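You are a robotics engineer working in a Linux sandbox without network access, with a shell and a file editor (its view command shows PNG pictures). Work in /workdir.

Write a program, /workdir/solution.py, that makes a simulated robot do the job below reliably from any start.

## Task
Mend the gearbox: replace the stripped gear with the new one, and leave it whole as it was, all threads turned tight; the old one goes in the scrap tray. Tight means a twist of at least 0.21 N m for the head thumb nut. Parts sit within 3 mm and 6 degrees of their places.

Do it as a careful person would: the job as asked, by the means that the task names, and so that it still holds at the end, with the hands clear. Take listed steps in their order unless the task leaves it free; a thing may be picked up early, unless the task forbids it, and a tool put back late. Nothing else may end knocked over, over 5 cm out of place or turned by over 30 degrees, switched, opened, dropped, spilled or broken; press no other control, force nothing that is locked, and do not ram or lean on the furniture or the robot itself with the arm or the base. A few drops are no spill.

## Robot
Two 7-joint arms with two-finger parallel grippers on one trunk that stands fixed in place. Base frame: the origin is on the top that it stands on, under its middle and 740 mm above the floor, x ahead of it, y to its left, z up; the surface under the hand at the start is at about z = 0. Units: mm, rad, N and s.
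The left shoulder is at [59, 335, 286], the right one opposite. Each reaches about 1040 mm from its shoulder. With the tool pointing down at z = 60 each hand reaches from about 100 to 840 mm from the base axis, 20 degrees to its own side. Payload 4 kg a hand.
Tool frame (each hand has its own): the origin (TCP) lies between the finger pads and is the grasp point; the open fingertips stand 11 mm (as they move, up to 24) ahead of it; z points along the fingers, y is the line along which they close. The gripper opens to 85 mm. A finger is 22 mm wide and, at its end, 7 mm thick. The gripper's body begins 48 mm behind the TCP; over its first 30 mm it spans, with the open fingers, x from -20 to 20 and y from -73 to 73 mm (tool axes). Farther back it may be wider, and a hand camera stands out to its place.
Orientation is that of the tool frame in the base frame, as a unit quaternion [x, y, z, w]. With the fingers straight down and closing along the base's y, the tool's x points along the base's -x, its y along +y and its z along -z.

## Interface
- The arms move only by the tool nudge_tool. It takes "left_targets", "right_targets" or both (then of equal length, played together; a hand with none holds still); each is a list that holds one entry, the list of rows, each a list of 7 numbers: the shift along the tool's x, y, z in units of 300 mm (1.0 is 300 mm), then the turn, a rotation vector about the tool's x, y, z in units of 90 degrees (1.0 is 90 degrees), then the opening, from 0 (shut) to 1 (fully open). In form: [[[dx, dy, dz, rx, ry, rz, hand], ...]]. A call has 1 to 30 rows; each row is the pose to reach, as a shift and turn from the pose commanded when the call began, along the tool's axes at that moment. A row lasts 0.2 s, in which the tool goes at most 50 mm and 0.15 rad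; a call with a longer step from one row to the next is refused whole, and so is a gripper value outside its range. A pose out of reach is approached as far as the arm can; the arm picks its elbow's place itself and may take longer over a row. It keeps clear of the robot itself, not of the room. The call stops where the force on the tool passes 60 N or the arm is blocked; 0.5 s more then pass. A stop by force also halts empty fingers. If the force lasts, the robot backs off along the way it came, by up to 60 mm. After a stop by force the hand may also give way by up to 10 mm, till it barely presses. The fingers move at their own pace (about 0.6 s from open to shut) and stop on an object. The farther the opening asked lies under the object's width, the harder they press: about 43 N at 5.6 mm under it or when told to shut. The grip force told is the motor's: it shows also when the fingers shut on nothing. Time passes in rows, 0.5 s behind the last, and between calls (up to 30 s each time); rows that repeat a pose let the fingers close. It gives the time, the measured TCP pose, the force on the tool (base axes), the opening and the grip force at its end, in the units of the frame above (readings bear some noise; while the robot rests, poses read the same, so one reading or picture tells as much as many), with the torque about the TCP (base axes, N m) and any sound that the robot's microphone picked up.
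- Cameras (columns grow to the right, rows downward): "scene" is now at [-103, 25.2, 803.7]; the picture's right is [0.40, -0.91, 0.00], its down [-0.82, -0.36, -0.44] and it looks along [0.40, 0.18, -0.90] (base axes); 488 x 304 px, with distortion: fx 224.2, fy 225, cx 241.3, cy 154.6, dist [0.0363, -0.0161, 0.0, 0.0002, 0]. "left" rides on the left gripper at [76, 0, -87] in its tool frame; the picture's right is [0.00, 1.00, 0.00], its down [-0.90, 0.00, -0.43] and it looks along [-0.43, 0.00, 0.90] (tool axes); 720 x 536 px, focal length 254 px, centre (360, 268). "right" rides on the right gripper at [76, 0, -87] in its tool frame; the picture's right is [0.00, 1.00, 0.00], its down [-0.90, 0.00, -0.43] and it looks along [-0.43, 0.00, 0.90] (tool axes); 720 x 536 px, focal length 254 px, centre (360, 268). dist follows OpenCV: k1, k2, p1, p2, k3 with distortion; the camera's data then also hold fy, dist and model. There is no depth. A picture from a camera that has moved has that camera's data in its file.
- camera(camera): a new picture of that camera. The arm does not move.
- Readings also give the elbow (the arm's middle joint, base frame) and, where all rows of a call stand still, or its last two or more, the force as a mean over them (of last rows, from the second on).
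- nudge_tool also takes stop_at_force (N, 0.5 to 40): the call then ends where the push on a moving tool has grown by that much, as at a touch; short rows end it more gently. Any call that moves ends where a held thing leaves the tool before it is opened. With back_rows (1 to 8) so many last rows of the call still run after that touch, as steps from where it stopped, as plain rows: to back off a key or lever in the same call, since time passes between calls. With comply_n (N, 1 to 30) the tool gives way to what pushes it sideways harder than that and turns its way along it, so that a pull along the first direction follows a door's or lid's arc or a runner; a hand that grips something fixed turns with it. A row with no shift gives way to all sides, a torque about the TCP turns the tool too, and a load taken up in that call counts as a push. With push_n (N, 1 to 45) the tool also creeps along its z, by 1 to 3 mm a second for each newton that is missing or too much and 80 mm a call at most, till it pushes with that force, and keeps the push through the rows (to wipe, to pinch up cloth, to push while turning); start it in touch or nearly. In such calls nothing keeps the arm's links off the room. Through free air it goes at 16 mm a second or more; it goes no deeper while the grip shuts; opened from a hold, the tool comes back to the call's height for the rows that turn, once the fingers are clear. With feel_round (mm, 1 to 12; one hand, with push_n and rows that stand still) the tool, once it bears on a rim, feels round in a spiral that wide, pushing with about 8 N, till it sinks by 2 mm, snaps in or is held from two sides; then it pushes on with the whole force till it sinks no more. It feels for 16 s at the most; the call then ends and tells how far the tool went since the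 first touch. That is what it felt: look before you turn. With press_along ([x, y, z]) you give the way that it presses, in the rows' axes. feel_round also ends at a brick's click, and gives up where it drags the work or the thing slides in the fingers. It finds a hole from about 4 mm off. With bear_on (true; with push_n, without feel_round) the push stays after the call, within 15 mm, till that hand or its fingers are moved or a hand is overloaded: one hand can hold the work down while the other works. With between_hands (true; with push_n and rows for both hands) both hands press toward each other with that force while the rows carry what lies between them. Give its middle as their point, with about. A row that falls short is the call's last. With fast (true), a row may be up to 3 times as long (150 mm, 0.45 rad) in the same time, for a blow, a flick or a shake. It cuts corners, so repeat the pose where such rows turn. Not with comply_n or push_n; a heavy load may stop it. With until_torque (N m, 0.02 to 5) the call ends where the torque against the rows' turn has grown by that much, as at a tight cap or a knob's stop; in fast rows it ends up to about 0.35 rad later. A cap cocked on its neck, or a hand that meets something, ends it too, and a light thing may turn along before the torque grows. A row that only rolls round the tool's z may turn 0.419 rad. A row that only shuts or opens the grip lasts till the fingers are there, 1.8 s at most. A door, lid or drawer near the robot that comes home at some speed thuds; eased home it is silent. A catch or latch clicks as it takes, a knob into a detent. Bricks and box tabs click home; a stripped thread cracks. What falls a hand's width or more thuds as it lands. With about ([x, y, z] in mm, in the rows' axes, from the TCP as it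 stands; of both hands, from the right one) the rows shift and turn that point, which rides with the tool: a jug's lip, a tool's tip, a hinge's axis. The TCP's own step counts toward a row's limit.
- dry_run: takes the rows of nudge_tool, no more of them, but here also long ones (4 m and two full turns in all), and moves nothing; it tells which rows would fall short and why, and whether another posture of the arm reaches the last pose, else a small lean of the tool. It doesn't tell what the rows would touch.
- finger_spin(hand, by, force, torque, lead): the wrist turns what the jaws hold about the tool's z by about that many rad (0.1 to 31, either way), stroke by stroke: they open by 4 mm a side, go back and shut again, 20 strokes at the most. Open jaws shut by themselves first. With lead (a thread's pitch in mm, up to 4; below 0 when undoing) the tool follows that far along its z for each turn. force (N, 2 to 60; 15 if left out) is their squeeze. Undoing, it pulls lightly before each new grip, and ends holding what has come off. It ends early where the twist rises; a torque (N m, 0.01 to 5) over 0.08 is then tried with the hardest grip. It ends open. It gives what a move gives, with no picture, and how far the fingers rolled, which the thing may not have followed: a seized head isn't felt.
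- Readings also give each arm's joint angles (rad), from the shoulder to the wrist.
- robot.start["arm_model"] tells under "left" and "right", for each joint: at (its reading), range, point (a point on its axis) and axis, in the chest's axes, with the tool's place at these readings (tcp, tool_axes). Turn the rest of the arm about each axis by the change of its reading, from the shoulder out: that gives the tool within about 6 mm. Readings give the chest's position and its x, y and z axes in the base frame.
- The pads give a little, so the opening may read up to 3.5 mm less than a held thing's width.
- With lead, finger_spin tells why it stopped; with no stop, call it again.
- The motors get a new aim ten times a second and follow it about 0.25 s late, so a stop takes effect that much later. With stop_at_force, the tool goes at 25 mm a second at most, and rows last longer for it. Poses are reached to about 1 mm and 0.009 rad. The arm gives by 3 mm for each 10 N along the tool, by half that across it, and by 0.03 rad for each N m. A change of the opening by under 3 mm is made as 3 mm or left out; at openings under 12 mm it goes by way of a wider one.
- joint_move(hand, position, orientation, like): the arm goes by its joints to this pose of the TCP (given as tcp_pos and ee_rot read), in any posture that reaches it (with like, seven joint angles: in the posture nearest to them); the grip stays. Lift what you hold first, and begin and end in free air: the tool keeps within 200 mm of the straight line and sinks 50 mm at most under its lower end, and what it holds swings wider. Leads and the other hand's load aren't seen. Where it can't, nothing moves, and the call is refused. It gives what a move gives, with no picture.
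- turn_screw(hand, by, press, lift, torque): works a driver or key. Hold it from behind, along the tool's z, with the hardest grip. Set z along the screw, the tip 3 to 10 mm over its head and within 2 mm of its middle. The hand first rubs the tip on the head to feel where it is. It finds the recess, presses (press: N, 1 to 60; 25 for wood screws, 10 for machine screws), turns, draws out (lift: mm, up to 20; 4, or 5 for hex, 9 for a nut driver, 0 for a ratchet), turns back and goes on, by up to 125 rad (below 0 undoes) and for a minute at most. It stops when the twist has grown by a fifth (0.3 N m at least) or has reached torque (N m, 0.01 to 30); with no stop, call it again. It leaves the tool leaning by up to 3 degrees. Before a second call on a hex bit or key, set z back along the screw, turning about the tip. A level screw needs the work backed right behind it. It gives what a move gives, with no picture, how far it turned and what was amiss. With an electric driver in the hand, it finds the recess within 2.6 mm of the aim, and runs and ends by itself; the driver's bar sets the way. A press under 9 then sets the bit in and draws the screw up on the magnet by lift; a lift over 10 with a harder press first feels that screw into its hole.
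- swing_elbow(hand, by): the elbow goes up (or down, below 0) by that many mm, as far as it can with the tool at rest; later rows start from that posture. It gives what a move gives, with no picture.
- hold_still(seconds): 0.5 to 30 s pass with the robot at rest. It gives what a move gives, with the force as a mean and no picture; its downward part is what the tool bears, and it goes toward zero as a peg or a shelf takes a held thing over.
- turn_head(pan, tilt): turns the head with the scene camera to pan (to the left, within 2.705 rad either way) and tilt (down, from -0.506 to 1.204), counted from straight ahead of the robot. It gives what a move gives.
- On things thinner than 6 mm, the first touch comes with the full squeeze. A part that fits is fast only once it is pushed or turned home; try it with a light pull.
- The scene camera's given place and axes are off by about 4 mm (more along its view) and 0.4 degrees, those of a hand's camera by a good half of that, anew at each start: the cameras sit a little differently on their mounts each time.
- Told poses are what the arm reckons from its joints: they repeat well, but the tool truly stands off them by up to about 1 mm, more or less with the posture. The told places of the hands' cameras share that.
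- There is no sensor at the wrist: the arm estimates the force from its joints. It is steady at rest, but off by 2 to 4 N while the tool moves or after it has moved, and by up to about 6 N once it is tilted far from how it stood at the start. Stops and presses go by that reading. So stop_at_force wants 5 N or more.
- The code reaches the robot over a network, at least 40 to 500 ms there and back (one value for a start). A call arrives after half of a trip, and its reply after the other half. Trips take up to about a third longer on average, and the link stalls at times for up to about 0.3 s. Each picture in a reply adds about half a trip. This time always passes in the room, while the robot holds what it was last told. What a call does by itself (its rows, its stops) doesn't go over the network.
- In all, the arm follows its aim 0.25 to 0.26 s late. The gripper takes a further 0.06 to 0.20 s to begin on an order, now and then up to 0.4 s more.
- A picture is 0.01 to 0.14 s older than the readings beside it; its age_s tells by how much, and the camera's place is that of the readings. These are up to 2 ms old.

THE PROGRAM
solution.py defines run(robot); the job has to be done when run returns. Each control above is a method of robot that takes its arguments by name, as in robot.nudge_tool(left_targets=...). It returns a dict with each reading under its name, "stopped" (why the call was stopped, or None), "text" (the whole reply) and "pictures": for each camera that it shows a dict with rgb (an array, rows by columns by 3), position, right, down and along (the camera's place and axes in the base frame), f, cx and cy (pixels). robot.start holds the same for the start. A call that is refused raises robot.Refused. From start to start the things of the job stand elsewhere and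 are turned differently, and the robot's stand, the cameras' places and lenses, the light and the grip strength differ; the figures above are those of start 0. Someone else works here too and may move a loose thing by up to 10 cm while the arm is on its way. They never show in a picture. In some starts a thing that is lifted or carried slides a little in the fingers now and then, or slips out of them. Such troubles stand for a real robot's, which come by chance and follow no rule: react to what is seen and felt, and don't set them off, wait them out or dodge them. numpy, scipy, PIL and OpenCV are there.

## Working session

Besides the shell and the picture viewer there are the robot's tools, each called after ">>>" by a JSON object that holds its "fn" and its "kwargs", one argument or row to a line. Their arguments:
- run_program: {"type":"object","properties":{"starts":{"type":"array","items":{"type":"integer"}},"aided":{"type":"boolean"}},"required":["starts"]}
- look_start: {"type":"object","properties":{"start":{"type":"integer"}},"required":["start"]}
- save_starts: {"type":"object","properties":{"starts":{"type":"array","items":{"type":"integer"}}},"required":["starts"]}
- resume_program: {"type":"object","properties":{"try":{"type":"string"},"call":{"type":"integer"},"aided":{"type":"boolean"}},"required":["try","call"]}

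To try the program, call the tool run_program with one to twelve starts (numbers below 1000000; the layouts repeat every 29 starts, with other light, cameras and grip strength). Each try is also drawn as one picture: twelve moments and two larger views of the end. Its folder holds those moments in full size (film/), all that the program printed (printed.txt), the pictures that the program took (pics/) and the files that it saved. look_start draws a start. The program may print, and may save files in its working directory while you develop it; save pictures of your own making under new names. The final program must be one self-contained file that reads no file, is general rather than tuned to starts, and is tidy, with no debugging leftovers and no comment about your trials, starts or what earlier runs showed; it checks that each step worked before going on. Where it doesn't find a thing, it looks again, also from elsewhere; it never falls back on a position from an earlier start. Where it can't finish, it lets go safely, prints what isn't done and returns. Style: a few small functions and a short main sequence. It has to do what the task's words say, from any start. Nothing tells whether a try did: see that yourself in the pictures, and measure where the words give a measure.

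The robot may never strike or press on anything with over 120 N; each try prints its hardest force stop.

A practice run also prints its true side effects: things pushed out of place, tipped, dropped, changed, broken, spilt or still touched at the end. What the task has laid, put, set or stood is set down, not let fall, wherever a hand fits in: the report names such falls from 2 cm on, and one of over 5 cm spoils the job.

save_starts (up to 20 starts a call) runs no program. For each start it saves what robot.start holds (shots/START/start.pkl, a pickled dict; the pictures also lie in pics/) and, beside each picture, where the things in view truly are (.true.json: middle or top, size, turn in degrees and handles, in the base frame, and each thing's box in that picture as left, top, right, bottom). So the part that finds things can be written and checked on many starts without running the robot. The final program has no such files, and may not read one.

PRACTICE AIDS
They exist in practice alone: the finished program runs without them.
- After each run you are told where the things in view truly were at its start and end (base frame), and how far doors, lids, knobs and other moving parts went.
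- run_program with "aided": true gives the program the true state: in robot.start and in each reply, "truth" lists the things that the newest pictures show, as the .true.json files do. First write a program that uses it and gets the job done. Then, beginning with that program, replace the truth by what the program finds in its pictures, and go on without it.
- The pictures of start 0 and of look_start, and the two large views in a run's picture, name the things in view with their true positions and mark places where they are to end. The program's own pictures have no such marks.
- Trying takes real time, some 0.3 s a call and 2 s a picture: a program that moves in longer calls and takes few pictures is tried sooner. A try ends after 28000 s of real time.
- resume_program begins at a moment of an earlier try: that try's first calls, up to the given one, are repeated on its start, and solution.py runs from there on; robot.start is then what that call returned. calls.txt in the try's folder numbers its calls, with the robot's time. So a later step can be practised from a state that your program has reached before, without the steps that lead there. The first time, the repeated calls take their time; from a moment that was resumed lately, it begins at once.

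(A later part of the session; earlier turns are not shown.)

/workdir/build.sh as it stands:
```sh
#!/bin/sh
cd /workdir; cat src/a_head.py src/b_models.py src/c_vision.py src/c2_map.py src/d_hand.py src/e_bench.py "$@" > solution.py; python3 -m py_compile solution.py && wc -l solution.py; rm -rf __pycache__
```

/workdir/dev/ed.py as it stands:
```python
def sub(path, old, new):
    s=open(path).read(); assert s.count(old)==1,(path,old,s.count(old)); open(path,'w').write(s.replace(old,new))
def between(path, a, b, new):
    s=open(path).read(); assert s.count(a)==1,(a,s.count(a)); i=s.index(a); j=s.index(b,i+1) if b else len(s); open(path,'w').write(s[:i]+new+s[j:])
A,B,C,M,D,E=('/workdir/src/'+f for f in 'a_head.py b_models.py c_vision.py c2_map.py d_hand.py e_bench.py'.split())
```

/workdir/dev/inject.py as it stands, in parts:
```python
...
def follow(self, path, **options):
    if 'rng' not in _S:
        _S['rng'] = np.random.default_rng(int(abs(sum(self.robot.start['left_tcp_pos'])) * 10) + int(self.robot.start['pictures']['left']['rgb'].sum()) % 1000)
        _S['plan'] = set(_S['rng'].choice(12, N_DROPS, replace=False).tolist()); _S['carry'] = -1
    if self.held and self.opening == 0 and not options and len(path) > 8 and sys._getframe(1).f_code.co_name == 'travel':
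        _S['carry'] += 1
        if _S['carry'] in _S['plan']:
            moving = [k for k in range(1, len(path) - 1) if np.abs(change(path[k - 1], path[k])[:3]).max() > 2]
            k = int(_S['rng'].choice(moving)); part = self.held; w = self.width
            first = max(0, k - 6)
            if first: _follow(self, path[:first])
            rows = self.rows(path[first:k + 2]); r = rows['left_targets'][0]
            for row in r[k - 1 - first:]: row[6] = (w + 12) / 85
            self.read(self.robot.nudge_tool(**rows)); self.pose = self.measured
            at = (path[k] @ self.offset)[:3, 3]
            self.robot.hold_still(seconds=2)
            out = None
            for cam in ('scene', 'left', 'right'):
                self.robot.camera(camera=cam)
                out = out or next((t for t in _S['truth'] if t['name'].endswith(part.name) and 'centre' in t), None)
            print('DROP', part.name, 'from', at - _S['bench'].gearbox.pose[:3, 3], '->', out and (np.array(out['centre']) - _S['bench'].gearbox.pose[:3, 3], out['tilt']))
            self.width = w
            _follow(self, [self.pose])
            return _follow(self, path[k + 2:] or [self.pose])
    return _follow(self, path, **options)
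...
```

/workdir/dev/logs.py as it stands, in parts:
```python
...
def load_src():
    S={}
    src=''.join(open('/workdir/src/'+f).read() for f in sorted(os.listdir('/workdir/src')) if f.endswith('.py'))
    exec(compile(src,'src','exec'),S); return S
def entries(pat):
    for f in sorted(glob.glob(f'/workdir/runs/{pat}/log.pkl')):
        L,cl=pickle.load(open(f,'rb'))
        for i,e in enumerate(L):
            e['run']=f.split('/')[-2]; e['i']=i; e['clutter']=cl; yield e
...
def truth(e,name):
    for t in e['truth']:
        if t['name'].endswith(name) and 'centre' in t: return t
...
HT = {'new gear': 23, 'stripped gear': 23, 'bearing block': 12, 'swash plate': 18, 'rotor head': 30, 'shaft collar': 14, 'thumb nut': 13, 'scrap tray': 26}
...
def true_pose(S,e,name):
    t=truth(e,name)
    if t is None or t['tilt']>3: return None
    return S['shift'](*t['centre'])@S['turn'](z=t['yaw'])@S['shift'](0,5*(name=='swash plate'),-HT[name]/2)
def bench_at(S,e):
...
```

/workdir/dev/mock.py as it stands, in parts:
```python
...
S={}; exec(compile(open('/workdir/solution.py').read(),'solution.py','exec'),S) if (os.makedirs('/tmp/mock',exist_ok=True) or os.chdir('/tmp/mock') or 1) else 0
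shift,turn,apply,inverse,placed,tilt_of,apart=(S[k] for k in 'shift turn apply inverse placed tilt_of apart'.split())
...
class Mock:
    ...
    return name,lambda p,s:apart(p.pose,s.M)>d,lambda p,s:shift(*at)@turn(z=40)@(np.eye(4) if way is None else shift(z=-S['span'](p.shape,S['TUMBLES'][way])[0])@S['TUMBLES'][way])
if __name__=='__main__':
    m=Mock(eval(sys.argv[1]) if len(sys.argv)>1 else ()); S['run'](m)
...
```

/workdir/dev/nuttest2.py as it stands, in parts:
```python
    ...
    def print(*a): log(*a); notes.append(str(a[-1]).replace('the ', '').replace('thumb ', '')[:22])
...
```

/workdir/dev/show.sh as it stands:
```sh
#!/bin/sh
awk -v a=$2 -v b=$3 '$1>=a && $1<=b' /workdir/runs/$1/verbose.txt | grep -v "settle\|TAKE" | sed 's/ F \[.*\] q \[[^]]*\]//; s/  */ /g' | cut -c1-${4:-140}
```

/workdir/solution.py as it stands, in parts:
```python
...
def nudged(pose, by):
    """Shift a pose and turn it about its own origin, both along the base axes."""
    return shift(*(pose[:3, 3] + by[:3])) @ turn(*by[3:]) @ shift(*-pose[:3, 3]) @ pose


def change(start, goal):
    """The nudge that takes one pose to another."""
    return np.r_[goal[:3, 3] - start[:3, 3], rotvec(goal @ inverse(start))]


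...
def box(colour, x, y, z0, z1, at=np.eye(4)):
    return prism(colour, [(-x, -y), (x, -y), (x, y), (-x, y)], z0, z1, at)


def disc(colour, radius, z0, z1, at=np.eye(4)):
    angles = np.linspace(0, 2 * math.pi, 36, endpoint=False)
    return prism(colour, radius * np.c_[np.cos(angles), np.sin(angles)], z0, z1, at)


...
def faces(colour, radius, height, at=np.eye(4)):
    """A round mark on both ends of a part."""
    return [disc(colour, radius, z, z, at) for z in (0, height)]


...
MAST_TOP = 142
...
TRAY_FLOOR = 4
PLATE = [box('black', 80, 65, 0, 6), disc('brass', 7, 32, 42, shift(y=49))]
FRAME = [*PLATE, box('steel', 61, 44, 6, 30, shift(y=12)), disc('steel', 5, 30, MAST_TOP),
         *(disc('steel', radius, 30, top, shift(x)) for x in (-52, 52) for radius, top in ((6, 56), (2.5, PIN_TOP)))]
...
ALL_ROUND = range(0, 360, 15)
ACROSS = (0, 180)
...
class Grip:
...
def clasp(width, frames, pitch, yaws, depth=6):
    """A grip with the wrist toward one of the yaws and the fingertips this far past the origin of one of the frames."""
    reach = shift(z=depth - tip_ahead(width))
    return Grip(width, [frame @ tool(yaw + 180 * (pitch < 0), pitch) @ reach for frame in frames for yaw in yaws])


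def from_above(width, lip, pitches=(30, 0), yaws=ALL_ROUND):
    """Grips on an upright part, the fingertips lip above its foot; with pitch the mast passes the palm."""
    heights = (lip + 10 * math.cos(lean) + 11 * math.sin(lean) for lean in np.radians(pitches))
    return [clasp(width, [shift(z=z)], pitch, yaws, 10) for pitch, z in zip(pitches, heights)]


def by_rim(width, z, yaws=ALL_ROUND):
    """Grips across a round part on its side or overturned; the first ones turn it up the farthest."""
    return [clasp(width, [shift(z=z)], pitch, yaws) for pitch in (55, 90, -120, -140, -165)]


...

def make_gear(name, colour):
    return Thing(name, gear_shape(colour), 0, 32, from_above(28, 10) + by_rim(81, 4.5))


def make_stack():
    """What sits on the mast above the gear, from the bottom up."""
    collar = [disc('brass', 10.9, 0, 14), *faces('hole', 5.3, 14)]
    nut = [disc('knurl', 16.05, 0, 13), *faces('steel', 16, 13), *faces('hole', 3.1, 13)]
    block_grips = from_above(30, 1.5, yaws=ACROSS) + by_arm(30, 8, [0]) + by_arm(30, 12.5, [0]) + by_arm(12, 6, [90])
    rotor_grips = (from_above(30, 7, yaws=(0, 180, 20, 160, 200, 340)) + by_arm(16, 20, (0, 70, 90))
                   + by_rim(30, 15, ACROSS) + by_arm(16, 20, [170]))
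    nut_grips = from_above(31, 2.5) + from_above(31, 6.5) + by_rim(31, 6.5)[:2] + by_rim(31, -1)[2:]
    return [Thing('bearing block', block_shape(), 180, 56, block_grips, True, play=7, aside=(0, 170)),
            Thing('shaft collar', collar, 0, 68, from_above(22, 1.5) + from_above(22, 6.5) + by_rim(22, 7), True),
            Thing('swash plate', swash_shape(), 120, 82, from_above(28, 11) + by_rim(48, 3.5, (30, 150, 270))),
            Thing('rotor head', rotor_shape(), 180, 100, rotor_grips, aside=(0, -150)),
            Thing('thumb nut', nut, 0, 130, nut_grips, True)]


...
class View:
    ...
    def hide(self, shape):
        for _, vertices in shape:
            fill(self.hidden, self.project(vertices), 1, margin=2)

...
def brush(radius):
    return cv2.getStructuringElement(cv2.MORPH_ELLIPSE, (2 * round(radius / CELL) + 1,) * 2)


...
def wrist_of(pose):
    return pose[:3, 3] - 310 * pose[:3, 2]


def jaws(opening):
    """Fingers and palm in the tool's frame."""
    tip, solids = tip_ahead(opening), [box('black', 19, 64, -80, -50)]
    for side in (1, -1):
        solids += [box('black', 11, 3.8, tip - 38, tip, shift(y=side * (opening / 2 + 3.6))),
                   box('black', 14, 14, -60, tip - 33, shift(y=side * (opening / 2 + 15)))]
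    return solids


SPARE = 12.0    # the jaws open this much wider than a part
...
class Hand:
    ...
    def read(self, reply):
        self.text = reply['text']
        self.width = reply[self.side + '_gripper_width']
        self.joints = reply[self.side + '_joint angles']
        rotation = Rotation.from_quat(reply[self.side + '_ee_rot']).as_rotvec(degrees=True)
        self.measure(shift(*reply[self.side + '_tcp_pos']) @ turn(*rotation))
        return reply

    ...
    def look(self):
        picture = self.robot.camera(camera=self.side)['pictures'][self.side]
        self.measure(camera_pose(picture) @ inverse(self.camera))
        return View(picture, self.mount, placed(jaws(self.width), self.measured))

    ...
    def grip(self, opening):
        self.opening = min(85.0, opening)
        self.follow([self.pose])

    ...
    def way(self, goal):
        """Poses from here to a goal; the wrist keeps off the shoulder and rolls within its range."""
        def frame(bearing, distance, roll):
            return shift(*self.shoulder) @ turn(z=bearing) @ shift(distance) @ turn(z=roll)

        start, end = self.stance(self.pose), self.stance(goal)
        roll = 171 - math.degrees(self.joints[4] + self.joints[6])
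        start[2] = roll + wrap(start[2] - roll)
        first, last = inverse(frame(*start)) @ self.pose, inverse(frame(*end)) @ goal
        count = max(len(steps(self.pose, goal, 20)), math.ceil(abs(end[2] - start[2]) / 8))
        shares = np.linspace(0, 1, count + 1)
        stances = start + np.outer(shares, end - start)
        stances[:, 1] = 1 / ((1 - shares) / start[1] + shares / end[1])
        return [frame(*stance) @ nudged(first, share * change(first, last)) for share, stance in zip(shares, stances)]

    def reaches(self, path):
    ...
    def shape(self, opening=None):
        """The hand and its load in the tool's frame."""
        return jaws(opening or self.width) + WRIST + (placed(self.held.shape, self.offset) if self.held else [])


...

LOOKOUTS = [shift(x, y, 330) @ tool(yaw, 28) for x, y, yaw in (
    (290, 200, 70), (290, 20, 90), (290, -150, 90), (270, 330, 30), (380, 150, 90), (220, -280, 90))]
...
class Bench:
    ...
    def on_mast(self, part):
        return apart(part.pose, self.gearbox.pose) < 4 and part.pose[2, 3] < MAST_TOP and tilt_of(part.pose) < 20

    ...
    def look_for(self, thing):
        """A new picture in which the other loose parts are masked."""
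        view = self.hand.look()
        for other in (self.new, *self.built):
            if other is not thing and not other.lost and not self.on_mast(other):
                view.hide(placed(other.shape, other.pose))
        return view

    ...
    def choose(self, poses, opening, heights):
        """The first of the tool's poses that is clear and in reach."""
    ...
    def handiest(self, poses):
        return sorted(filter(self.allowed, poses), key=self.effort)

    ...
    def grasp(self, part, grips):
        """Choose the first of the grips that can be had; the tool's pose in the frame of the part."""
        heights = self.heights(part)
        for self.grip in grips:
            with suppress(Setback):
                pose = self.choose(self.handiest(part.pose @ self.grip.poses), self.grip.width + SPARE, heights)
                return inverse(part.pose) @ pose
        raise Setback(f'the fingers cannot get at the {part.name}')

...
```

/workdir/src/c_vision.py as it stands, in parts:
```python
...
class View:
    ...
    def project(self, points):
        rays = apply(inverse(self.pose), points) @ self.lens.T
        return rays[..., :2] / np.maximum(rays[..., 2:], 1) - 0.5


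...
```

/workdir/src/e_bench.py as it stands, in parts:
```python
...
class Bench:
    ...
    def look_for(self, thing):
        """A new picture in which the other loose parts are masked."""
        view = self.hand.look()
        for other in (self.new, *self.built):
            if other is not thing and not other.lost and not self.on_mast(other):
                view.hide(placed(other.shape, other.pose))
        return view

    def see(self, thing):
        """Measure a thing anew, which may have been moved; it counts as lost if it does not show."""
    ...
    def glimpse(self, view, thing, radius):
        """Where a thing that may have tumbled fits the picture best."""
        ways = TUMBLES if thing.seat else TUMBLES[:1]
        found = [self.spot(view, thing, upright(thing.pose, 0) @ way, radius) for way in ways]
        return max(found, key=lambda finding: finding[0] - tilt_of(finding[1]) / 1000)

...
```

View /tmp/crops.png

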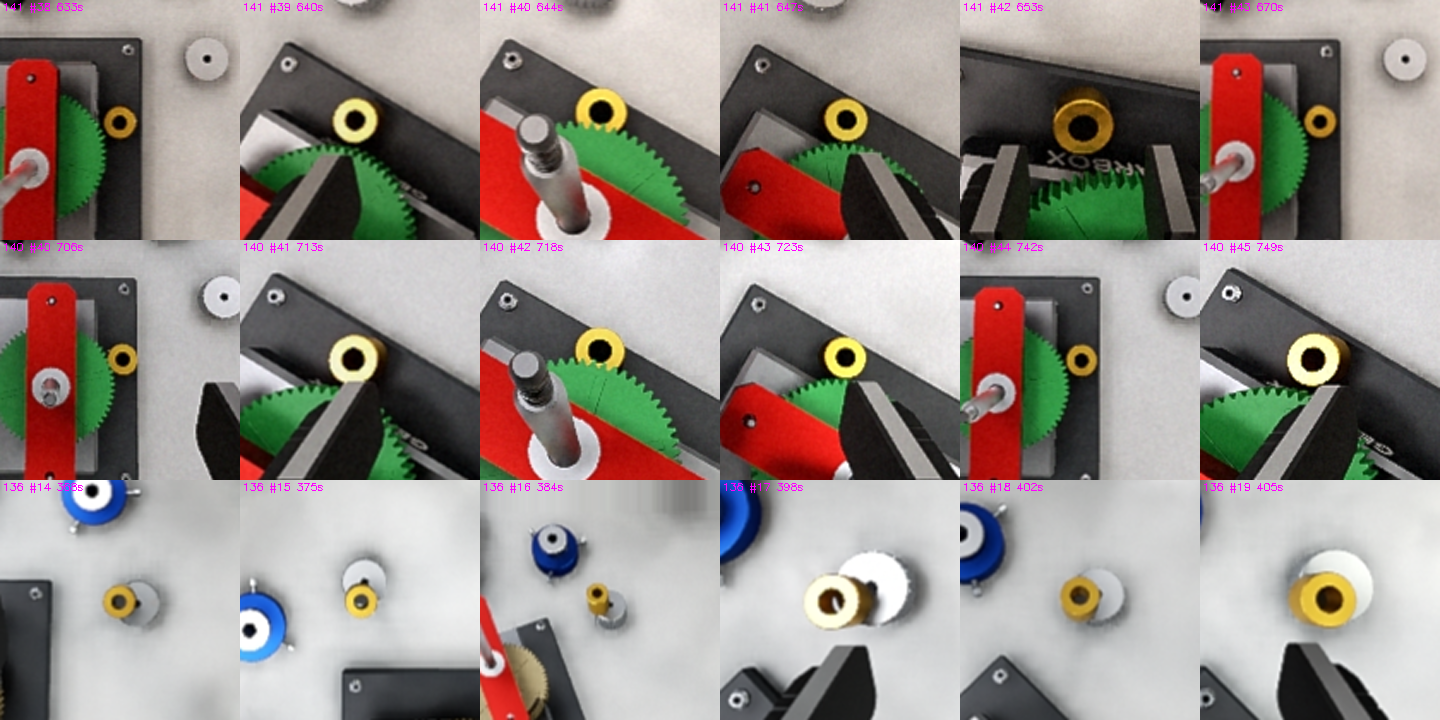

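```bash
cd /workdir && python3 - <<'E'
import sys; sys.path.insert(0,'/workdir/dev')
from logs import *
seen={}
for e in entries('0*'):
    g=e['state']['gearbox'][0]
    if g is None: continue
    for t in e['truth']:
        n=next((k for k in HT if t['name'].endswith(k)),None)
        if not n or n=='scrap tray' or 'centre' not in t or e['held']==n: continue
        d=np.array(t['centre'])-g[:3,3]
        if 9<np.hypot(*d[:2]) and abs(d[0])<80 and abs(d[1])<95 and e['state'][n][1]:
            k=(e['run'],n,tuple((d/15).round()))
            seen.setdefault(k,(d.round().astype(int),t['tilt'],t['yaw']))
for (run,n,_),v in sorted(seen.items(),key=lambda x:x[0][1]): print(n[:8],run[:3]+run[9:],*v,end=' | ')
E
echo; dev/show.sh 045_start142 860 912 150 | grep -v track
```

```text
 862.3 . l [373.7 365.6 90.4] h-90 p30 w41.9 
 865.2 . l [293.9 286. 90.7] h-90 p30 w41.9 
 865.2 study #74 0.28 bearing block [293.7 385.6] [276.7 376.4 11.5] y4.3 t89 true [281.0, 20.0, 6.0] 29.0 tilt 0 ERR [ -3.8 350.5 5.5] -24.7 26s
 879.6 . l [499.9 179.2 232.6] h163 p29 w42.2 
 882.8 . l [380.2 150.7 330.1] h90 p28 w41.9 
 908.7 . l [454.2 285.9 129.9] h-132 p29 w41.9 
 910.4 . l [379.5 299.5 90.5] h-105 p30 w41.9 Traceback (most recent call last):
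  File "<stdin>", line 4, in <module>
  File "/workdir/dev/logs.py", line 8, in entries
    L,cl=pickle.load(open(f,'rb'))
    ^^^^
ValueError: too many values to unpack (expected 2)
```

```bash
cd /workdir && python3 - <<'E' 2>&1 | cut -c1-2500
import sys; sys.path.insert(0,'/workdir/dev')
from logs import *
seen={}
for pat in ('02[4-9]*','03*','04*'):
  for e in entries(pat):
    g=e['state']['gearbox'][0]
    if g is None: continue
    for t in e['truth']:
        n=next((k for k in HT if t['name'].endswith(k)),None)
        if not n or n=='scrap tray' or 'centre' not in t or e['held']==n: continue
        d=np.array(t['centre'])-g[:3,3]
        if 9<np.hypot(*d[:2]) and abs(d[0])<80 and abs(d[1])<95 and e['state'][n][1]:
            k=(e['run'],n,tuple((d/15).round()))
            seen.setdefault(k,(d.round().astype(int),t['tilt'],t['yaw']))
for (run,n,_),v in sorted(seen.items(),key=lambda x:x[0][1]): print(n[:8],run[:3]+'/'+run[9:],*v,end=' | ')
E
echo; dev/show.sh 045_start142 505 935 150 | grep "study\|see \|Setback\|SEARCH\|grip" | cut -c1-150 | head -50
```

```text
new gear 026/75 [-73  42  25] 21 -91.0 | new gear 029/59 [-74  19  18] 9 17.0 | new gear 045/137 [-70  -9  26] 21 -56.0 | rotor he 029/66 [ 36 -81  26] 20 -99.0 | shaft co 025/60 [-53  -7  18] 90 -33.0 | shaft co 026/75 [ 53 -93   7] 0 -152.0 | shaft co 045/140 [-50 -18  15] 0 -47.0 | shaft co 045/141 [-49 -20  15] 0 -160.0 | stripped 026/74 [-63 -51  27] 25 -75.0 | stripped 026/81 [-77  51  18] 9 -17.0 | stripped 027/82 [-65 -68  40] 0 -151.0 | stripped 027/83 [-59  92  25] 21 -79.0 | stripped 027/85 [-79  17  17] 8 -145.0 | stripped 027/88 [-78  -4  22] 3 -118.0 | swash pl 026/79 [-63 -38  28] 104 -90.0 | swash pl 029/65 [-9 -3 91] 0 -90.0 | thumb nu 027/83 [-56 -37  23] 90 57.0 | thumb nu 027/87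 [-57 -87  12] 158 -84.0 | thumb nu 043/121 [-63  -6  15] 0 22.0 | thumb nu 043/123 [-78 -95  15] 90 107.0 | 

 505.0 Setback: the stripped gear slipped out of the fingers
 512.8 SEARCH stripped gear
 534.4 study #27 0.47 stripped gear [300. -12.2] [275.3 11. 12.7] y-104.9 t2 true [275.0, 11.0, 24.0] 105.0 tilt 0 ERR [-0. 0.1 0.2] 0.0 16s
 568.1 study #31 0.66 stripped gear [275.5 11.2] [274.9 10.8 12. ] y-98.9 t1 true [275.0, 11.0, 24.0] 105.0 tilt 0 ERR [ 0.1 -0.1 -0.5] 0.0 15s
 568.1 grip 0 lean 31
 574.7 see stripped gear False [274.9 10.8 12. ] y-98.9 t1 true [275.0, 11.0, 24.0] 105.0 tilt 0 ERR [ 0.1 -0.1 -0.5] 0.0
 574.7 SEARCH stripped gear
 597.5 study #37 0.69 stripped gear [274.8 10.9] [274.9 10.8 11.7] y-101.6 t0 true [275.0, 11.0, 24.0] 105.0 tilt 0 ERR [-0. -0.2 -0.8] 0.0 13s
 597.5 grip 0 lean 30
 603.5 see stripped gear False [274.9 10.8 11.7] y-101.6 t0 true [275.0, 11.0, 24.0] 105.0 tilt 0 ERR [-0. -0.2 -0.8] 0.0
 603.5 SEARCH stripped gear
 619.3 study #42 0.71 stripped gear [250.9 22.2] [275.1 10.8 11.8] y-108.8 t1 true [275.0, 11.0, 24.0] 105.0 tilt 0 ERR [ 0.4 -0.3 -0.7] -0.0 15s
 619.3 grip 0 lean 31
 625.4 see stripped gear False [275.1 10.8 11.8] y-108.8 t1 true [275.0, 11.0, 24.0] 105.0 tilt 0 ERR [ 0.4 -0.3 -0.7] -0.0
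 625.4 SEARCH stripped gear
 648.1 study #48 0.68 stripped gear [274.9 11.1] [274.8 10.8 11.8] y-110.9 t1 true [275.0, 11.0, 24.0] 105.0 tilt 0 ERR [-0.1 -0.1 -0.7] 0.0 15s
 648.1 grip 0 lean 30
 654.4 see stripped gear False [274.8 10.8 11.8] y-110.9 t1 true [275.0, 11.0, 24.0] 105.0 tilt 0 ERR [-0.1 -0.1 -0.7] 0.0
 654.4 SEARCH stripped gear
 670.2 study #53 0.70 stripped gear [251.5 22.9] [274.9 10.6 12. ] y-107.8 t1 true [275.0, 11.0, 24.0] 105.0 tilt 0 ERR [ 0.1 -0.5 -0.5] -0.0 11s
 670.2 grip 0 lean 30
 675.7 see stripped gear False [274.9 10.6 12. ] y-107.8 t1 true [275.0, 11.0, 24.0] 105.0 tilt 0 ERR [ 0.1 -0.5 -0.5] -0.0
 675.7 SEARCH stripped gear
 699.7 study #59 0.70 stripped gear [274.6 10.7] [274.9 10.7 11.5] y-110.2 t0 true [275.0, 11.0, 24.0] 105.0 tilt 0 ERR [-0.1 -0.3 -1. ] -0.0 13s
 699.7 grip 0 lean 30
 706.0 see stripped gear False [274.9 10.7 11.5] y-110.2 t0 true [275.0, 11.0, 24.0] 105.0 tilt 0 ERR [-0.1 -0.3 -1. ] -0.0
 706.0 Setback: the stripped gear does not stay in view
 714.7 SEARCH stripped gear
 730.7 study #64 0.70 stripped gear [249.2 20.1] [274.9 10.7 12. ] y-111.4 t2 true [275.0, 11.0, 24.0] 105.0 tilt 0 ERR [ 0.3 -0.4 -0.5] -0.0 12s
 730.7 grip 3 lean 0
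 737.2 see bearing block False [280.7 19.4 0. ] y29.7 t0 true [281.0, 20.0, 6.0] 29.0 tilt 0 ERR [-0.3 -0.6 0. ] 0.7
 737.2 SEARCH bearing block
 865.2 study #74 0.28 bearing block [293.7 385.6] [276.7 376.4 11.5] y4.3 t89 true [281.0, 20.0, 6.0] 29.0 tilt 0 ERR [ -3.8 350.5 5.5] -24.7 26s
 913.3 study #77 0.17 bearing block [307.1 340. ] [321. 319.6 10.1] y-76.0 t86 true [281.0, 20.0, 6.0] 29.0 tilt 0 ERR [ 34.2 298.1 4.6] 75.0 24s
 930.4 Setback: the bearing block is not to be seen
```

```bash
cd /workdir && cp -r src old/src045 && python3 - <<'E'
exec(open('/workdir/dev/ed.py').read())
# masks: only what could be taken for the thing
sub(E,'''        """A new picture in which the other loose parts are masked."""
        view = self.hand.look()
        for other in (self.new, *self.built):
            if other is not thing and not other.lost and not self.on_mast(other):
                view.hide(placed(other.shape, other.pose))
''','''        """A new picture in which those bits of the other loose parts are masked that have the thing's colours."""
        view, colours = self.hand.look(), {colour for colour, _ in thing.shape}
        for other in (self.new, *self.built):
            if other is not thing and not other.lost and not self.on_mast(other):
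                view.hide([solid for solid in placed(other.shape, other.pose) if solid[0] in colours])
''')
# no outward swing
sub(D,'''def jaws(opening):''','''def straightened(pose, share):
    """The tool swung about the wrist by a share of its lean."""
    wrist = shift(*wrist_of(pose))
    return wrist @ turn(*share * np.degrees(np.cross(pose[:3, 2], (0, 0, -1)))) @ inverse(wrist) @ pose


def jaws(opening):''')
sub(D,'''        """Poses from here to a goal; the wrist keeps off the shoulder and rolls within its range."""''',
'''        """Poses from here to a goal; the wrist keeps off the shoulder and rolls within its range.

        In a wide turn the tool leans less, so that it does not swing out.
        """''')
sub(D,'''        return [frame(*stance) @ nudged(first, share * change(first, last)) for share, stance in zip(shares, stances)]
''','''        swing = 1 - math.cos(math.radians(min(180, abs((end - start) @ (1, 0, 1)))) / 2)
        poses = [frame(*stance) @ nudged(first, share * change(first, last)) for share, stance in zip(shares, stances)]
        return list(map(straightened, poses, swing * np.sin(math.pi * shares)))
''')
# grips for tight places
sub(B,'''def make_gear(name, colour):''','''def in_a_corner(width, height):
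    """Grips that need the least room round a small round part: off centre, across it or else on its faces."""
    middle = shift(z=height / 2)
    on_faces = [middle @ turn(z=yaw) @ turn(x=90) for yaw in ALL_ROUND]
    grips = from_above(width, 5, [0]) + by_rim(width, height / 2)[1:2] + [clasp(height, on_faces, 0, ACROSS, 3)]
    return [Grip(grip.width, [pose @ shift(x) for pose in grip.poses for x in (7, -7)]) for grip in grips]


def make_gear(name, colour):''')
sub(B,'''    nut_grips = from_above(31, 2.5) + from_above(31, 6.5) + by_rim(31, 6.5)[:2] + by_rim(31, -1)[2:]
''','''    collar_grips = from_above(22, 1.5) + from_above(22, 6.5) + by_rim(22, 7) + in_a_corner(22, 14)
    nut_grips = (from_above(31, 2.5) + from_above(31, 6.5) + by_rim(31, 6.5)[:2] + by_rim(31, -1)[2:]
                 + in_a_corner(31, 13))
''')
sub(B,"68, from_above(22, 1.5) + from_above(22, 6.5) + by_rim(22, 7), True),","68, collar_grips, True),")
sub(B,"FRAME = [*PLATE, box('steel', 61, 44, 6, 30, shift(y=12)), disc('steel', 5, 30, MAST_TOP),",
      "FRAME = [box('black', 80, 65, 0, 8), PINION, box('steel', 61, 44, 8, 30, shift(y=12)), disc('steel', 5, 30, MAST_TOP),")
sub(B,"PLATE = [box('black', 80, 65, 0, 6), disc('brass', 7, 32, 42, shift(y=49))]","PINION = disc('brass', 7, 32, 42, shift(y=49))\nPLATE = [box('black', 80, 65, 0, 6), PINION]")
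sub(E,'''        """Choose the first of the grips that can be had; the tool's pose in the frame of the part."""
        heights = self.heights(part)
        for self.grip in grips:
            with suppress(Setback):
                pose = self.choose(self.handiest(part.pose @ self.grip.poses), self.grip.width + SPARE, heights)
                return inverse(part.pose) @ pose
''','''        """Choose the first grip that can be had, if possible with room to spare; the tool's pose on the part."""
        for margin in (0,) if self.on_mast(part) else (4, 2, 0):
            heights = cv2.dilate(self.heights(part), brush(margin))
            for self.grip in grips:
                with suppress(Setback):
                    pose = self.choose(self.handiest(part.pose @ self.grip.poses), self.grip.width + SPARE, heights)
                    return inverse(part.pose) @ pose
''')
E
./build.sh; awk 'length>120' solution.py
cat > dev/ledge.py <<'E'
import sys,time; sys.argv=sys.argv[:1]; exec(open('/workdir/dev/mock.py').read().split("if __name__")[0])
for gx in (265,315):
  m=Mock(); b=S['Bench'](m); b.gearbox.pose=shift(gx,-90)@turn(z=-90); b.clutter=np.zeros(S['GRID'].shape[:2],np.float32)
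  b.hand.pose=S['LOOKOUTS'][0]
  for idx,H in ((1,14),(4,13)):
    part=b.stack[idx]; R=11 if idx==1 else 16
    for p in (b.new,*b.stack): p.lost=True
    for p in (b.new,*b.stack[:idx]): p.lost=False; p.pose=b.gearbox.pose@shift(z=p.seat)
    cases=[((-50,-18,8+H/2),0,0),((-63,-6,8+H/2),0,0),((-52,0,8+H/2),0,0),((-45,-35,8+H/2),0,0),((-45,50,8+H/2),0,0),((-10,72,8+H/2),0,0),((-10,-72,8+H/2),0,0),((40,-40,30+H/2),0,0),((-30,15,41+H/2),0,0),
           ((-53,-7,8+R),90,-33),((-56,-37,8+R),90,57),((-50,10,8+R),90,0),((-50,10,8+R),90,90),((-65-R,0,R),90,0),((-65-H/2,0,R),90,90),((-65-R,0,H/2),0,0)]
    out=[]
    for c,tilt,yaw in cases:
        part.lost=False; part.pose=shift(gx+c[0],-90+c[1],c[2])@turn(z=yaw)@turn(x=tilt)@shift(z=-H/2); t=time.time()
        try:
            g=part.pose@b.grasp(part,part.grips); bulk=S['cloud'](b.hand.shape(b.grip.width+12),4)
            mg=max(k for k in (0,2,4) if S['sunk'](cv2.dilate(b.heights(part),S['brush'](k)),apply(g,bulk))<1)
            out.append(f"{c[0]:.0f},{c[1]}/{tilt}:g{part.grips.index(b.grip)} m{mg} h{S['heading_of'](g):.0f} p{180-tilt_of(g):.0f}")
        except S['Setback']: out.append(f"{c[0]:.0f},{c[1]}/{tilt}:NO {time.time()-t:.0f}s")
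    print(gx,part.name,' | '.join(out))
E
OMP_NUM_THREADS=1 timeout 500 python3 dev/ledge.py
```

```text
1237 solution.py
265 shaft collar -50,-18/0:g9 m4 h15 p0 | -63,-6/0:g1 m4 h30 p0 | -52,0/0:g9 m4 h0 p0 | -45,-35/0:g9 m2 h15 p0 | -45,50/0:g9 m4 h165 p0 | -10,72/0:g9 m0 h-90 p0 | -10,-72/0:g9 m0 h90 p0 | 40,-40/0:g9 m4 h150 p0 | -30,15/0:g9 m4 h0 p0 | -53,-7/90:NO 1s | -56,-37/90:g11 m4 h57 p15 | -50,10/90:g11 m2 h0 p0 | -50,10/90:g10 m2 h-180 p15 | -76,0/90:g11 m4 h0 p0 | -72,0/90:g11 m2 h90 p0 | -76,0/0:g3 m4 h90 p0
265 thumb nut -50,-18/0:NO 1s | -63,-6/0:g9 m4 h30 p0 | -52,0/0:NO 1s | -45,-35/0:NO 1s | -45,50/0:NO 1s | -10,72/0:NO 1s | -10,-72/0:NO 1s | 40,-40/0:g9 m2 h165 p0 | -30,15/0:NO 1s | -53,-7/90:NO 1s | -56,-37/90:g11 m4 h57 p15 | -50,10/90:g11 m2 h0 p0 | -50,10/90:NO 1s | -81,0/90:g11 m4 h0 p0 | -72,0/90:NO 1s | -81,0/0:g2 m4 h105 p30
315 shaft collar -50,-18/0:g9 m4 h15 p0 | -63,-6/0:g1 m4 h30 p0 | -52,0/0:g9 m4 h0 p0 | -45,-35/0:g9 m2 h15 p0 | -45,50/0:g9 m4 h165 p0 | -10,72/0:g9 m0 h-90 p0 | -10,-72/0:g9 m0 h90 p0 | 40,-40/0:g9 m4 h150 p0 | -30,15/0:g9 m4 h0 p0 | -53,-7/90:NO 1s | -56,-37/90:g11 m4 h57 p15 | -50,10/90:g11 m4 h0 p0 | -50,10/90:g10 m4 h-180 p15 | -76,0/90:g5 m4 h90 p15 | -72,0/90:g11 m0 h90 p0 | -76,0/0:g2 m4 h120 p30
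315 thumb nut -50,-18/0:NO 1s | -63,-6/0:g9 m4 h30 p0 | -52,0/0:NO 1s | -45,-35/0:NO 1s | -45,50/0:NO 1s | -10,72/0:NO 1s | -10,-72/0:NO 1s | 40,-40/0:g9 m2 h165 p0 | -30,15/0:NO 1s | -53,-7/90:NO 1s | -56,-37/90:g11 m4 h57 p15 | -50,10/90:g11 m4 h0 p0 | -50,10/90:NO 1s | -81,0/90:g5 m4 h90 p15 | -72,0/90:NO 1s | -81,0/0:g1 m4 h0 p0
```

```bash
cd /workdir && python3 - <<'E'
exec(open('/workdir/dev/ed.py').read())
sub(B,'''    middle = shift(z=height / 2)
    on_faces = [middle @ turn(z=yaw) @ turn(x=90) for yaw in ALL_ROUND]
    grips = from_above(width, 5, [0]) + by_rim(width, height / 2)[1:2] + [clasp(height, on_faces, 0, ACROSS, 3)]
''','''    middles = [shift(z=height / 2) @ turn(z=yaw) for yaw in ALL_ROUND]
    grips = (clasp(width, [middle @ turn(y=pitch) for middle in middles for pitch in ALL_ROUND], 0, [0], 4),
             clasp(height, [middle @ turn(x=90) for middle in middles], 0, ACROSS, 4))
''')
E
./build.sh; OMP_NUM_THREADS=1 timeout 500 python3 dev/ledge.py | head -2
cat > dev/maskcheck.py <<'E'
import sys; sys.path.insert(0,'/workdir/dev')
from logs import *
S=load_src()
for run,n,t0,t1 in (('045_start136','shaft collar',349,420),('045_start142','stripped gear',505,610)):
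  for e in entries(run):
    if not t0<e['t']<t1 or 'study' in e['by']: continue
    b,T=bench_at(S,e); t=truth(e,n); c=np.array(t['centre'])
    if 'see' in e['by']: ok=b.see(T[n]); s,p=float(ok),T[n].pose
    else: s,p=b.glimpse(b.look_for(T[n]),T[n],200)
    print(run,e['i'],e['by'],f"{s:.2f}",((p@S['shift'](z=HT[n]/2))[:3,3]-c).round(1))
E
OMP_NUM_THREADS=1 timeout 300 python3 dev/maskcheck.py
```

```text
1237 solution.py
265 shaft collar -50,-18/0:g9 m4 h15 p0 | -63,-6/0:g1 m4 h30 p0 | -52,0/0:g9 m4 h0 p0 | -45,-35/0:g9 m2 h15 p0 | -45,50/0:g9 m4 h165 p0 | -10,72/0:g9 m2 h-90 p15 | -10,-72/0:g9 m2 h90 p15 | 40,-40/0:g9 m4 h150 p0 | -30,15/0:g9 m4 h0 p0 | -53,-7/90:NO 1s | -56,-37/90:g10 m4 h57 p15 | -50,10/90:g10 m2 h0 p0 | -50,10/90:g9 m2 h0 p0 | -76,0/90:g9 m4 h90 p0 | -72,0/90:g9 m4 h0 p0 | -76,0/0:g3 m4 h90 p0
265 thumb nut -50,-18/0:g9 m4 h15 p15 | -63,-6/0:g9 m4 h30 p0 | -52,0/0:g9 m4 h15 p15 | -45,-35/0:g9 m2 h15 p15 | -45,50/0:g9 m4 h0 p15 | -10,72/0:NO 2s | -10,-72/0:NO 2s | 40,-40/0:g9 m4 h150 p15 | -30,15/0:g9 m2 h165 p15 | -53,-7/90:NO 1s | -56,-37/90:g10 m4 h57 p15 | -50,10/90:g10 m2 h0 p0 | -50,10/90:g9 m4 h0 p15 | -81,0/90:g9 m4 h105 p47 | -72,0/90:g9 m4 h0 p0 | -81,0/0:g2 m4 h105 p30
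045_start136 14 search 0.99 [-0.4  0.5  0. ]
045_start136 15 search 0.99 [-0.2  0.7  0. ]
045_start136 16 search 0.98 [ -1.2 -12.8 -13. ]
045_start136 20 search 0.90 [-0.2  0.3  0. ]
045_start142 26 search 0.39 [-0.   0.5 -0.5]
045_start142 30 search 0.98 [ 0.2  0.1 -0.5]
045_start142 34 see/see 0.00 [ 0.1 -0.1 -0.5]
045_start142 35 search 0.39 [ 0.   0.1 -0.5]
045_start142 36 search 0.39 [-0.1  0.1 -0.5]
045_start142 40 see/see 0.00 [-0.  -0.2 -0.8]
045_start142 41 search 0.39 [ 0.2 -0.  -0.5]
```

```bash
cd /workdir && python3 - <<'E'
exec(open('/workdir/dev/ed.py').read())
sub(E,'''        """A new picture in which those bits of the other loose parts are masked that have the thing's colours."""
        view, colours = self.hand.look(), {colour for colour, _ in thing.shape}
        for other in (self.new, *self.built):
            if other is not thing and not other.lost and not self.on_mast(other):
                view.hide([solid for solid in placed(other.shape, other.pose) if solid[0] in colours])
''','''        """A new picture; for the nut, the steel hubs of the other loose parts are masked, as they look like it."""
        view, (*others, nut) = self.hand.look(), (self.new, *self.built)
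        for other in others if thing is nut else ():
            if not other.lost and not self.on_mast(other):
                view.hide([solid for solid in placed(other.shape, other.pose) if solid[0] == 'steel'])
''')
E
sed -i 's|row\[6\] = (w + 12) / 85|row[6] = min(1, (w + 12) / 85)|' dev/inject.py
./build.sh; awk 'length>120' solution.py
(OMP_NUM_THREADS=1 timeout 300 python3 dev/maskcheck.py | tail -7
cat > dev/seecheck.py <<'E'
import sys; sys.path.insert(0,'/workdir/dev')
from logs import *
import collections
S=load_src(); R=collections.defaultdict(list)
for e in entries(sys.argv[1]):
    if 'see' not in e['by'] or e['clutter'] is None or e['held']: continue
    b,T=bench_at(S,e)
    c=[(S['apart'](t.pose,e['tool']),n) for n,t in T.items() if n in HT and n!='scrap tray' and t.pose is not None and not t.lost and not b.on_mast(t)]
    if not c or min(c)[0]>30: continue
    n=min(c)[1]; p=true_pose(S,e,n)
    if p is None: continue
    ok=b.see(T[n]); R[n].append(S['apart'](p,T[n].pose) if ok else 99)
for n,v in R.items(): print(n,len(v),'worst',np.sort(v)[-3:].round(1))
E
OMP_NUM_THREADS=1 timeout 420 python3 dev/seecheck.py '042*') &
OMP_NUM_THREADS=1 timeout 400 python3 dev/mock.py "[drop('rotor head',1)]" 2>&1 | tail -4 | cut -c1-400; wait
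```

```text
1237 solution.py
045_start142 26 search 0.97 [ 0.   0.5 -0.5]
045_start142 30 search 0.98 [ 0.1 -0.  -0.5]
045_start142 34 see/see 1.00 [-0.1  0.1 -0.5]
045_start142 35 search 0.99 [-0.1  0.1 -0.5]
045_start142 36 search 0.92 [-60.5  82.3  10.5]
045_start142 40 see/see 1.00 [ 0.1  0.4 -0.8]
045_start142 41 search 0.98 [ 0.2 -0.1 -0.5]
MOCK: slip rotor head
Setback: the rotor head slipped out of the fingers
The gearbox is mended.
t 337 [('stripp', [-50.0, 372.0, -28.0, 0.0, 0.0, -45.0]), ('bearin', [-0.0, -0.0, 0.0, 0.0, 0.0, 0.0]), ('shaft ', [-0.0, -0.0, 0.0, 0.0, 0.0, -0.0]), ('swash ', [-0.0, -0.0, 0.0, 0.0, 0.0, -0.0]), ('rotor ', [0.0, -0.0, 0.0, 0.0, 0.0, -0.0]), ('thumb ', [-0.0, -0.0, -12.0, 0.0, 0.0, 30.0]), ('new ge', [-0.0, -0.0, 0.0, -0.0, -0.0, -165.0])]
thumb nut 16 worst [1.3 1.4 1.9]
rotor head 16 worst [1.3 1.4 1.6]
swash plate 17 worst [1.6 1.7 1.8]
shaft collar 16 worst [1.7 1.7 1.8]
bearing block 16 worst [1.  1.1 1.3]
stripped gear 16 worst [1.1 1.1 1.2]
new gear 8 worst [1.  1.1 1.2]
```

```bash
cd /workdir && cat > dev/confuse.py <<'E'
import sys; sys.path.insert(0,'/workdir/dev')
from logs import *
import collections
S=load_src(); R=collections.defaultdict(list); N=[n for n in HT if n!='scrap tray']; k=0
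for pat in sys.argv[2:]:
  for e in entries(pat):
    if e['clutter'] is None or e['held'] or 'search' not in e['by']: continue
    k+=1
    if k%int(sys.argv[1]): continue
    b,T=bench_at(S,e)
    for o in N:
        O=T[o]; p=true_pose(S,e,o)
        if O.lost or p is None or b.on_mast(O) or S['apart'](p,O.pose)>4: continue
        v=view(S,e); c=v.project(p[None,:3,3])[0]
        if not(30<c[0]<690 and 30<c[1]<500) or S['lookup'](v.hidden,c[None])[0]: continue
        for n in N:
            q=truth(e,n)
            if n==o or (q and np.hypot(*(np.array(q['centre'])-p[:3,3])[:2])<70): continue
            t=T[n]; keep=t.pose,t.lost; t.lost=True; t.pose=p
            for z in (0,HT[o]):
                s,f=S['track'](v,t.shape,S['at_height'](p,z),t.period); R[n,o].append(s)
            t.pose,t.lost=keep
print('sought \\ lying there'.ljust(16),*(o[:7].rjust(8) for o in N))
for n in N: print(n.ljust(20),*(f"{max(R[n,o]):8.2f}" if R[n,o] else '       -' for o in N), sum(len(R[n,o]) for o in N))
E
OMP_NUM_THREADS=1 timeout 550 python3 dev/confuse.py 4 '045*' '029*'
```

```text
sought \ lying there  new gea  strippe  bearing  swash p  rotor h  shaft c  thumb n
new gear                    -     0.06     0.06     0.09     0.05     0.03     0.05 390
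stripped gear            0.93        -     0.07     0.08     0.16     0.06     0.15 442
bearing block            0.03     0.17        -     0.02     0.09     0.03     0.03 436
swash plate              0.09     0.10     0.11        -     0.13     0.07     0.07 374
rotor head               0.09     0.11     0.09     0.12        -     0.11     0.17 326
shaft collar             0.17     0.16     0.28     0.18     0.17        -     0.10 380
thumb nut                0.99     0.92     0.92     0.99     0.89     0.95        - 298
```

```bash
cd /workdir && python3 - <<'E'
exec(open('/workdir/dev/ed.py').read())
sub(E,'''        """A new picture; for the nut, the steel hubs of the other loose parts are masked, as they look like it."""
        view, (*others, nut) = self.hand.look(), (self.new, *self.built)
        for other in others if thing is nut else ():
            if not other.lost and not self.on_mast(other):
                view.hide([solid for solid in placed(other.shape, other.pose) if solid[0] == 'steel'])
''','''        """A new picture in which those loose parts are masked that could pass for the thing."""
        view, (*parts, nut) = self.hand.look(), (self.new, *self.built)
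        for double in {self.old: [self.new], nut: parts}.get(thing, ()):
            if not double.lost and not self.on_mast(double):
                view.hide(placed(double.shape, double.pose))
''')
E
./build.sh; awk 'length>120' solution.py; OMP_NUM_THREADS=1 timeout 300 python3 dev/maskcheck.py; ./build.sh dev/harness.py dev/inject.py
```

```text
1237 solution.py
045_start136 14 search 0.99 [-0.1  0.6  0. ]
045_start136 15 search 0.99 [0.1 0.6 0. ]
045_start136 16 search 0.99 [ -0.9 -13.1 -13. ]
045_start136 20 search 0.97 [ 0.3 -0.5  0. ]
045_start142 26 search 0.97 [ 0.   0.5 -0.5]
045_start142 30 search 0.98 [ 0.1 -0.  -0.5]
045_start142 34 see/see 1.00 [-0.1  0.1 -0.5]
045_start142 35 search 0.99 [-0.1  0.1 -0.5]
045_start142 36 search 0.97 [-0.   0.1 -0.5]
045_start142 40 see/see 1.00 [ 0.1  0.4 -0.8]
045_start142 41 search 0.98 [ 0.2 -0.1 -0.5]
1347 solution.py
```

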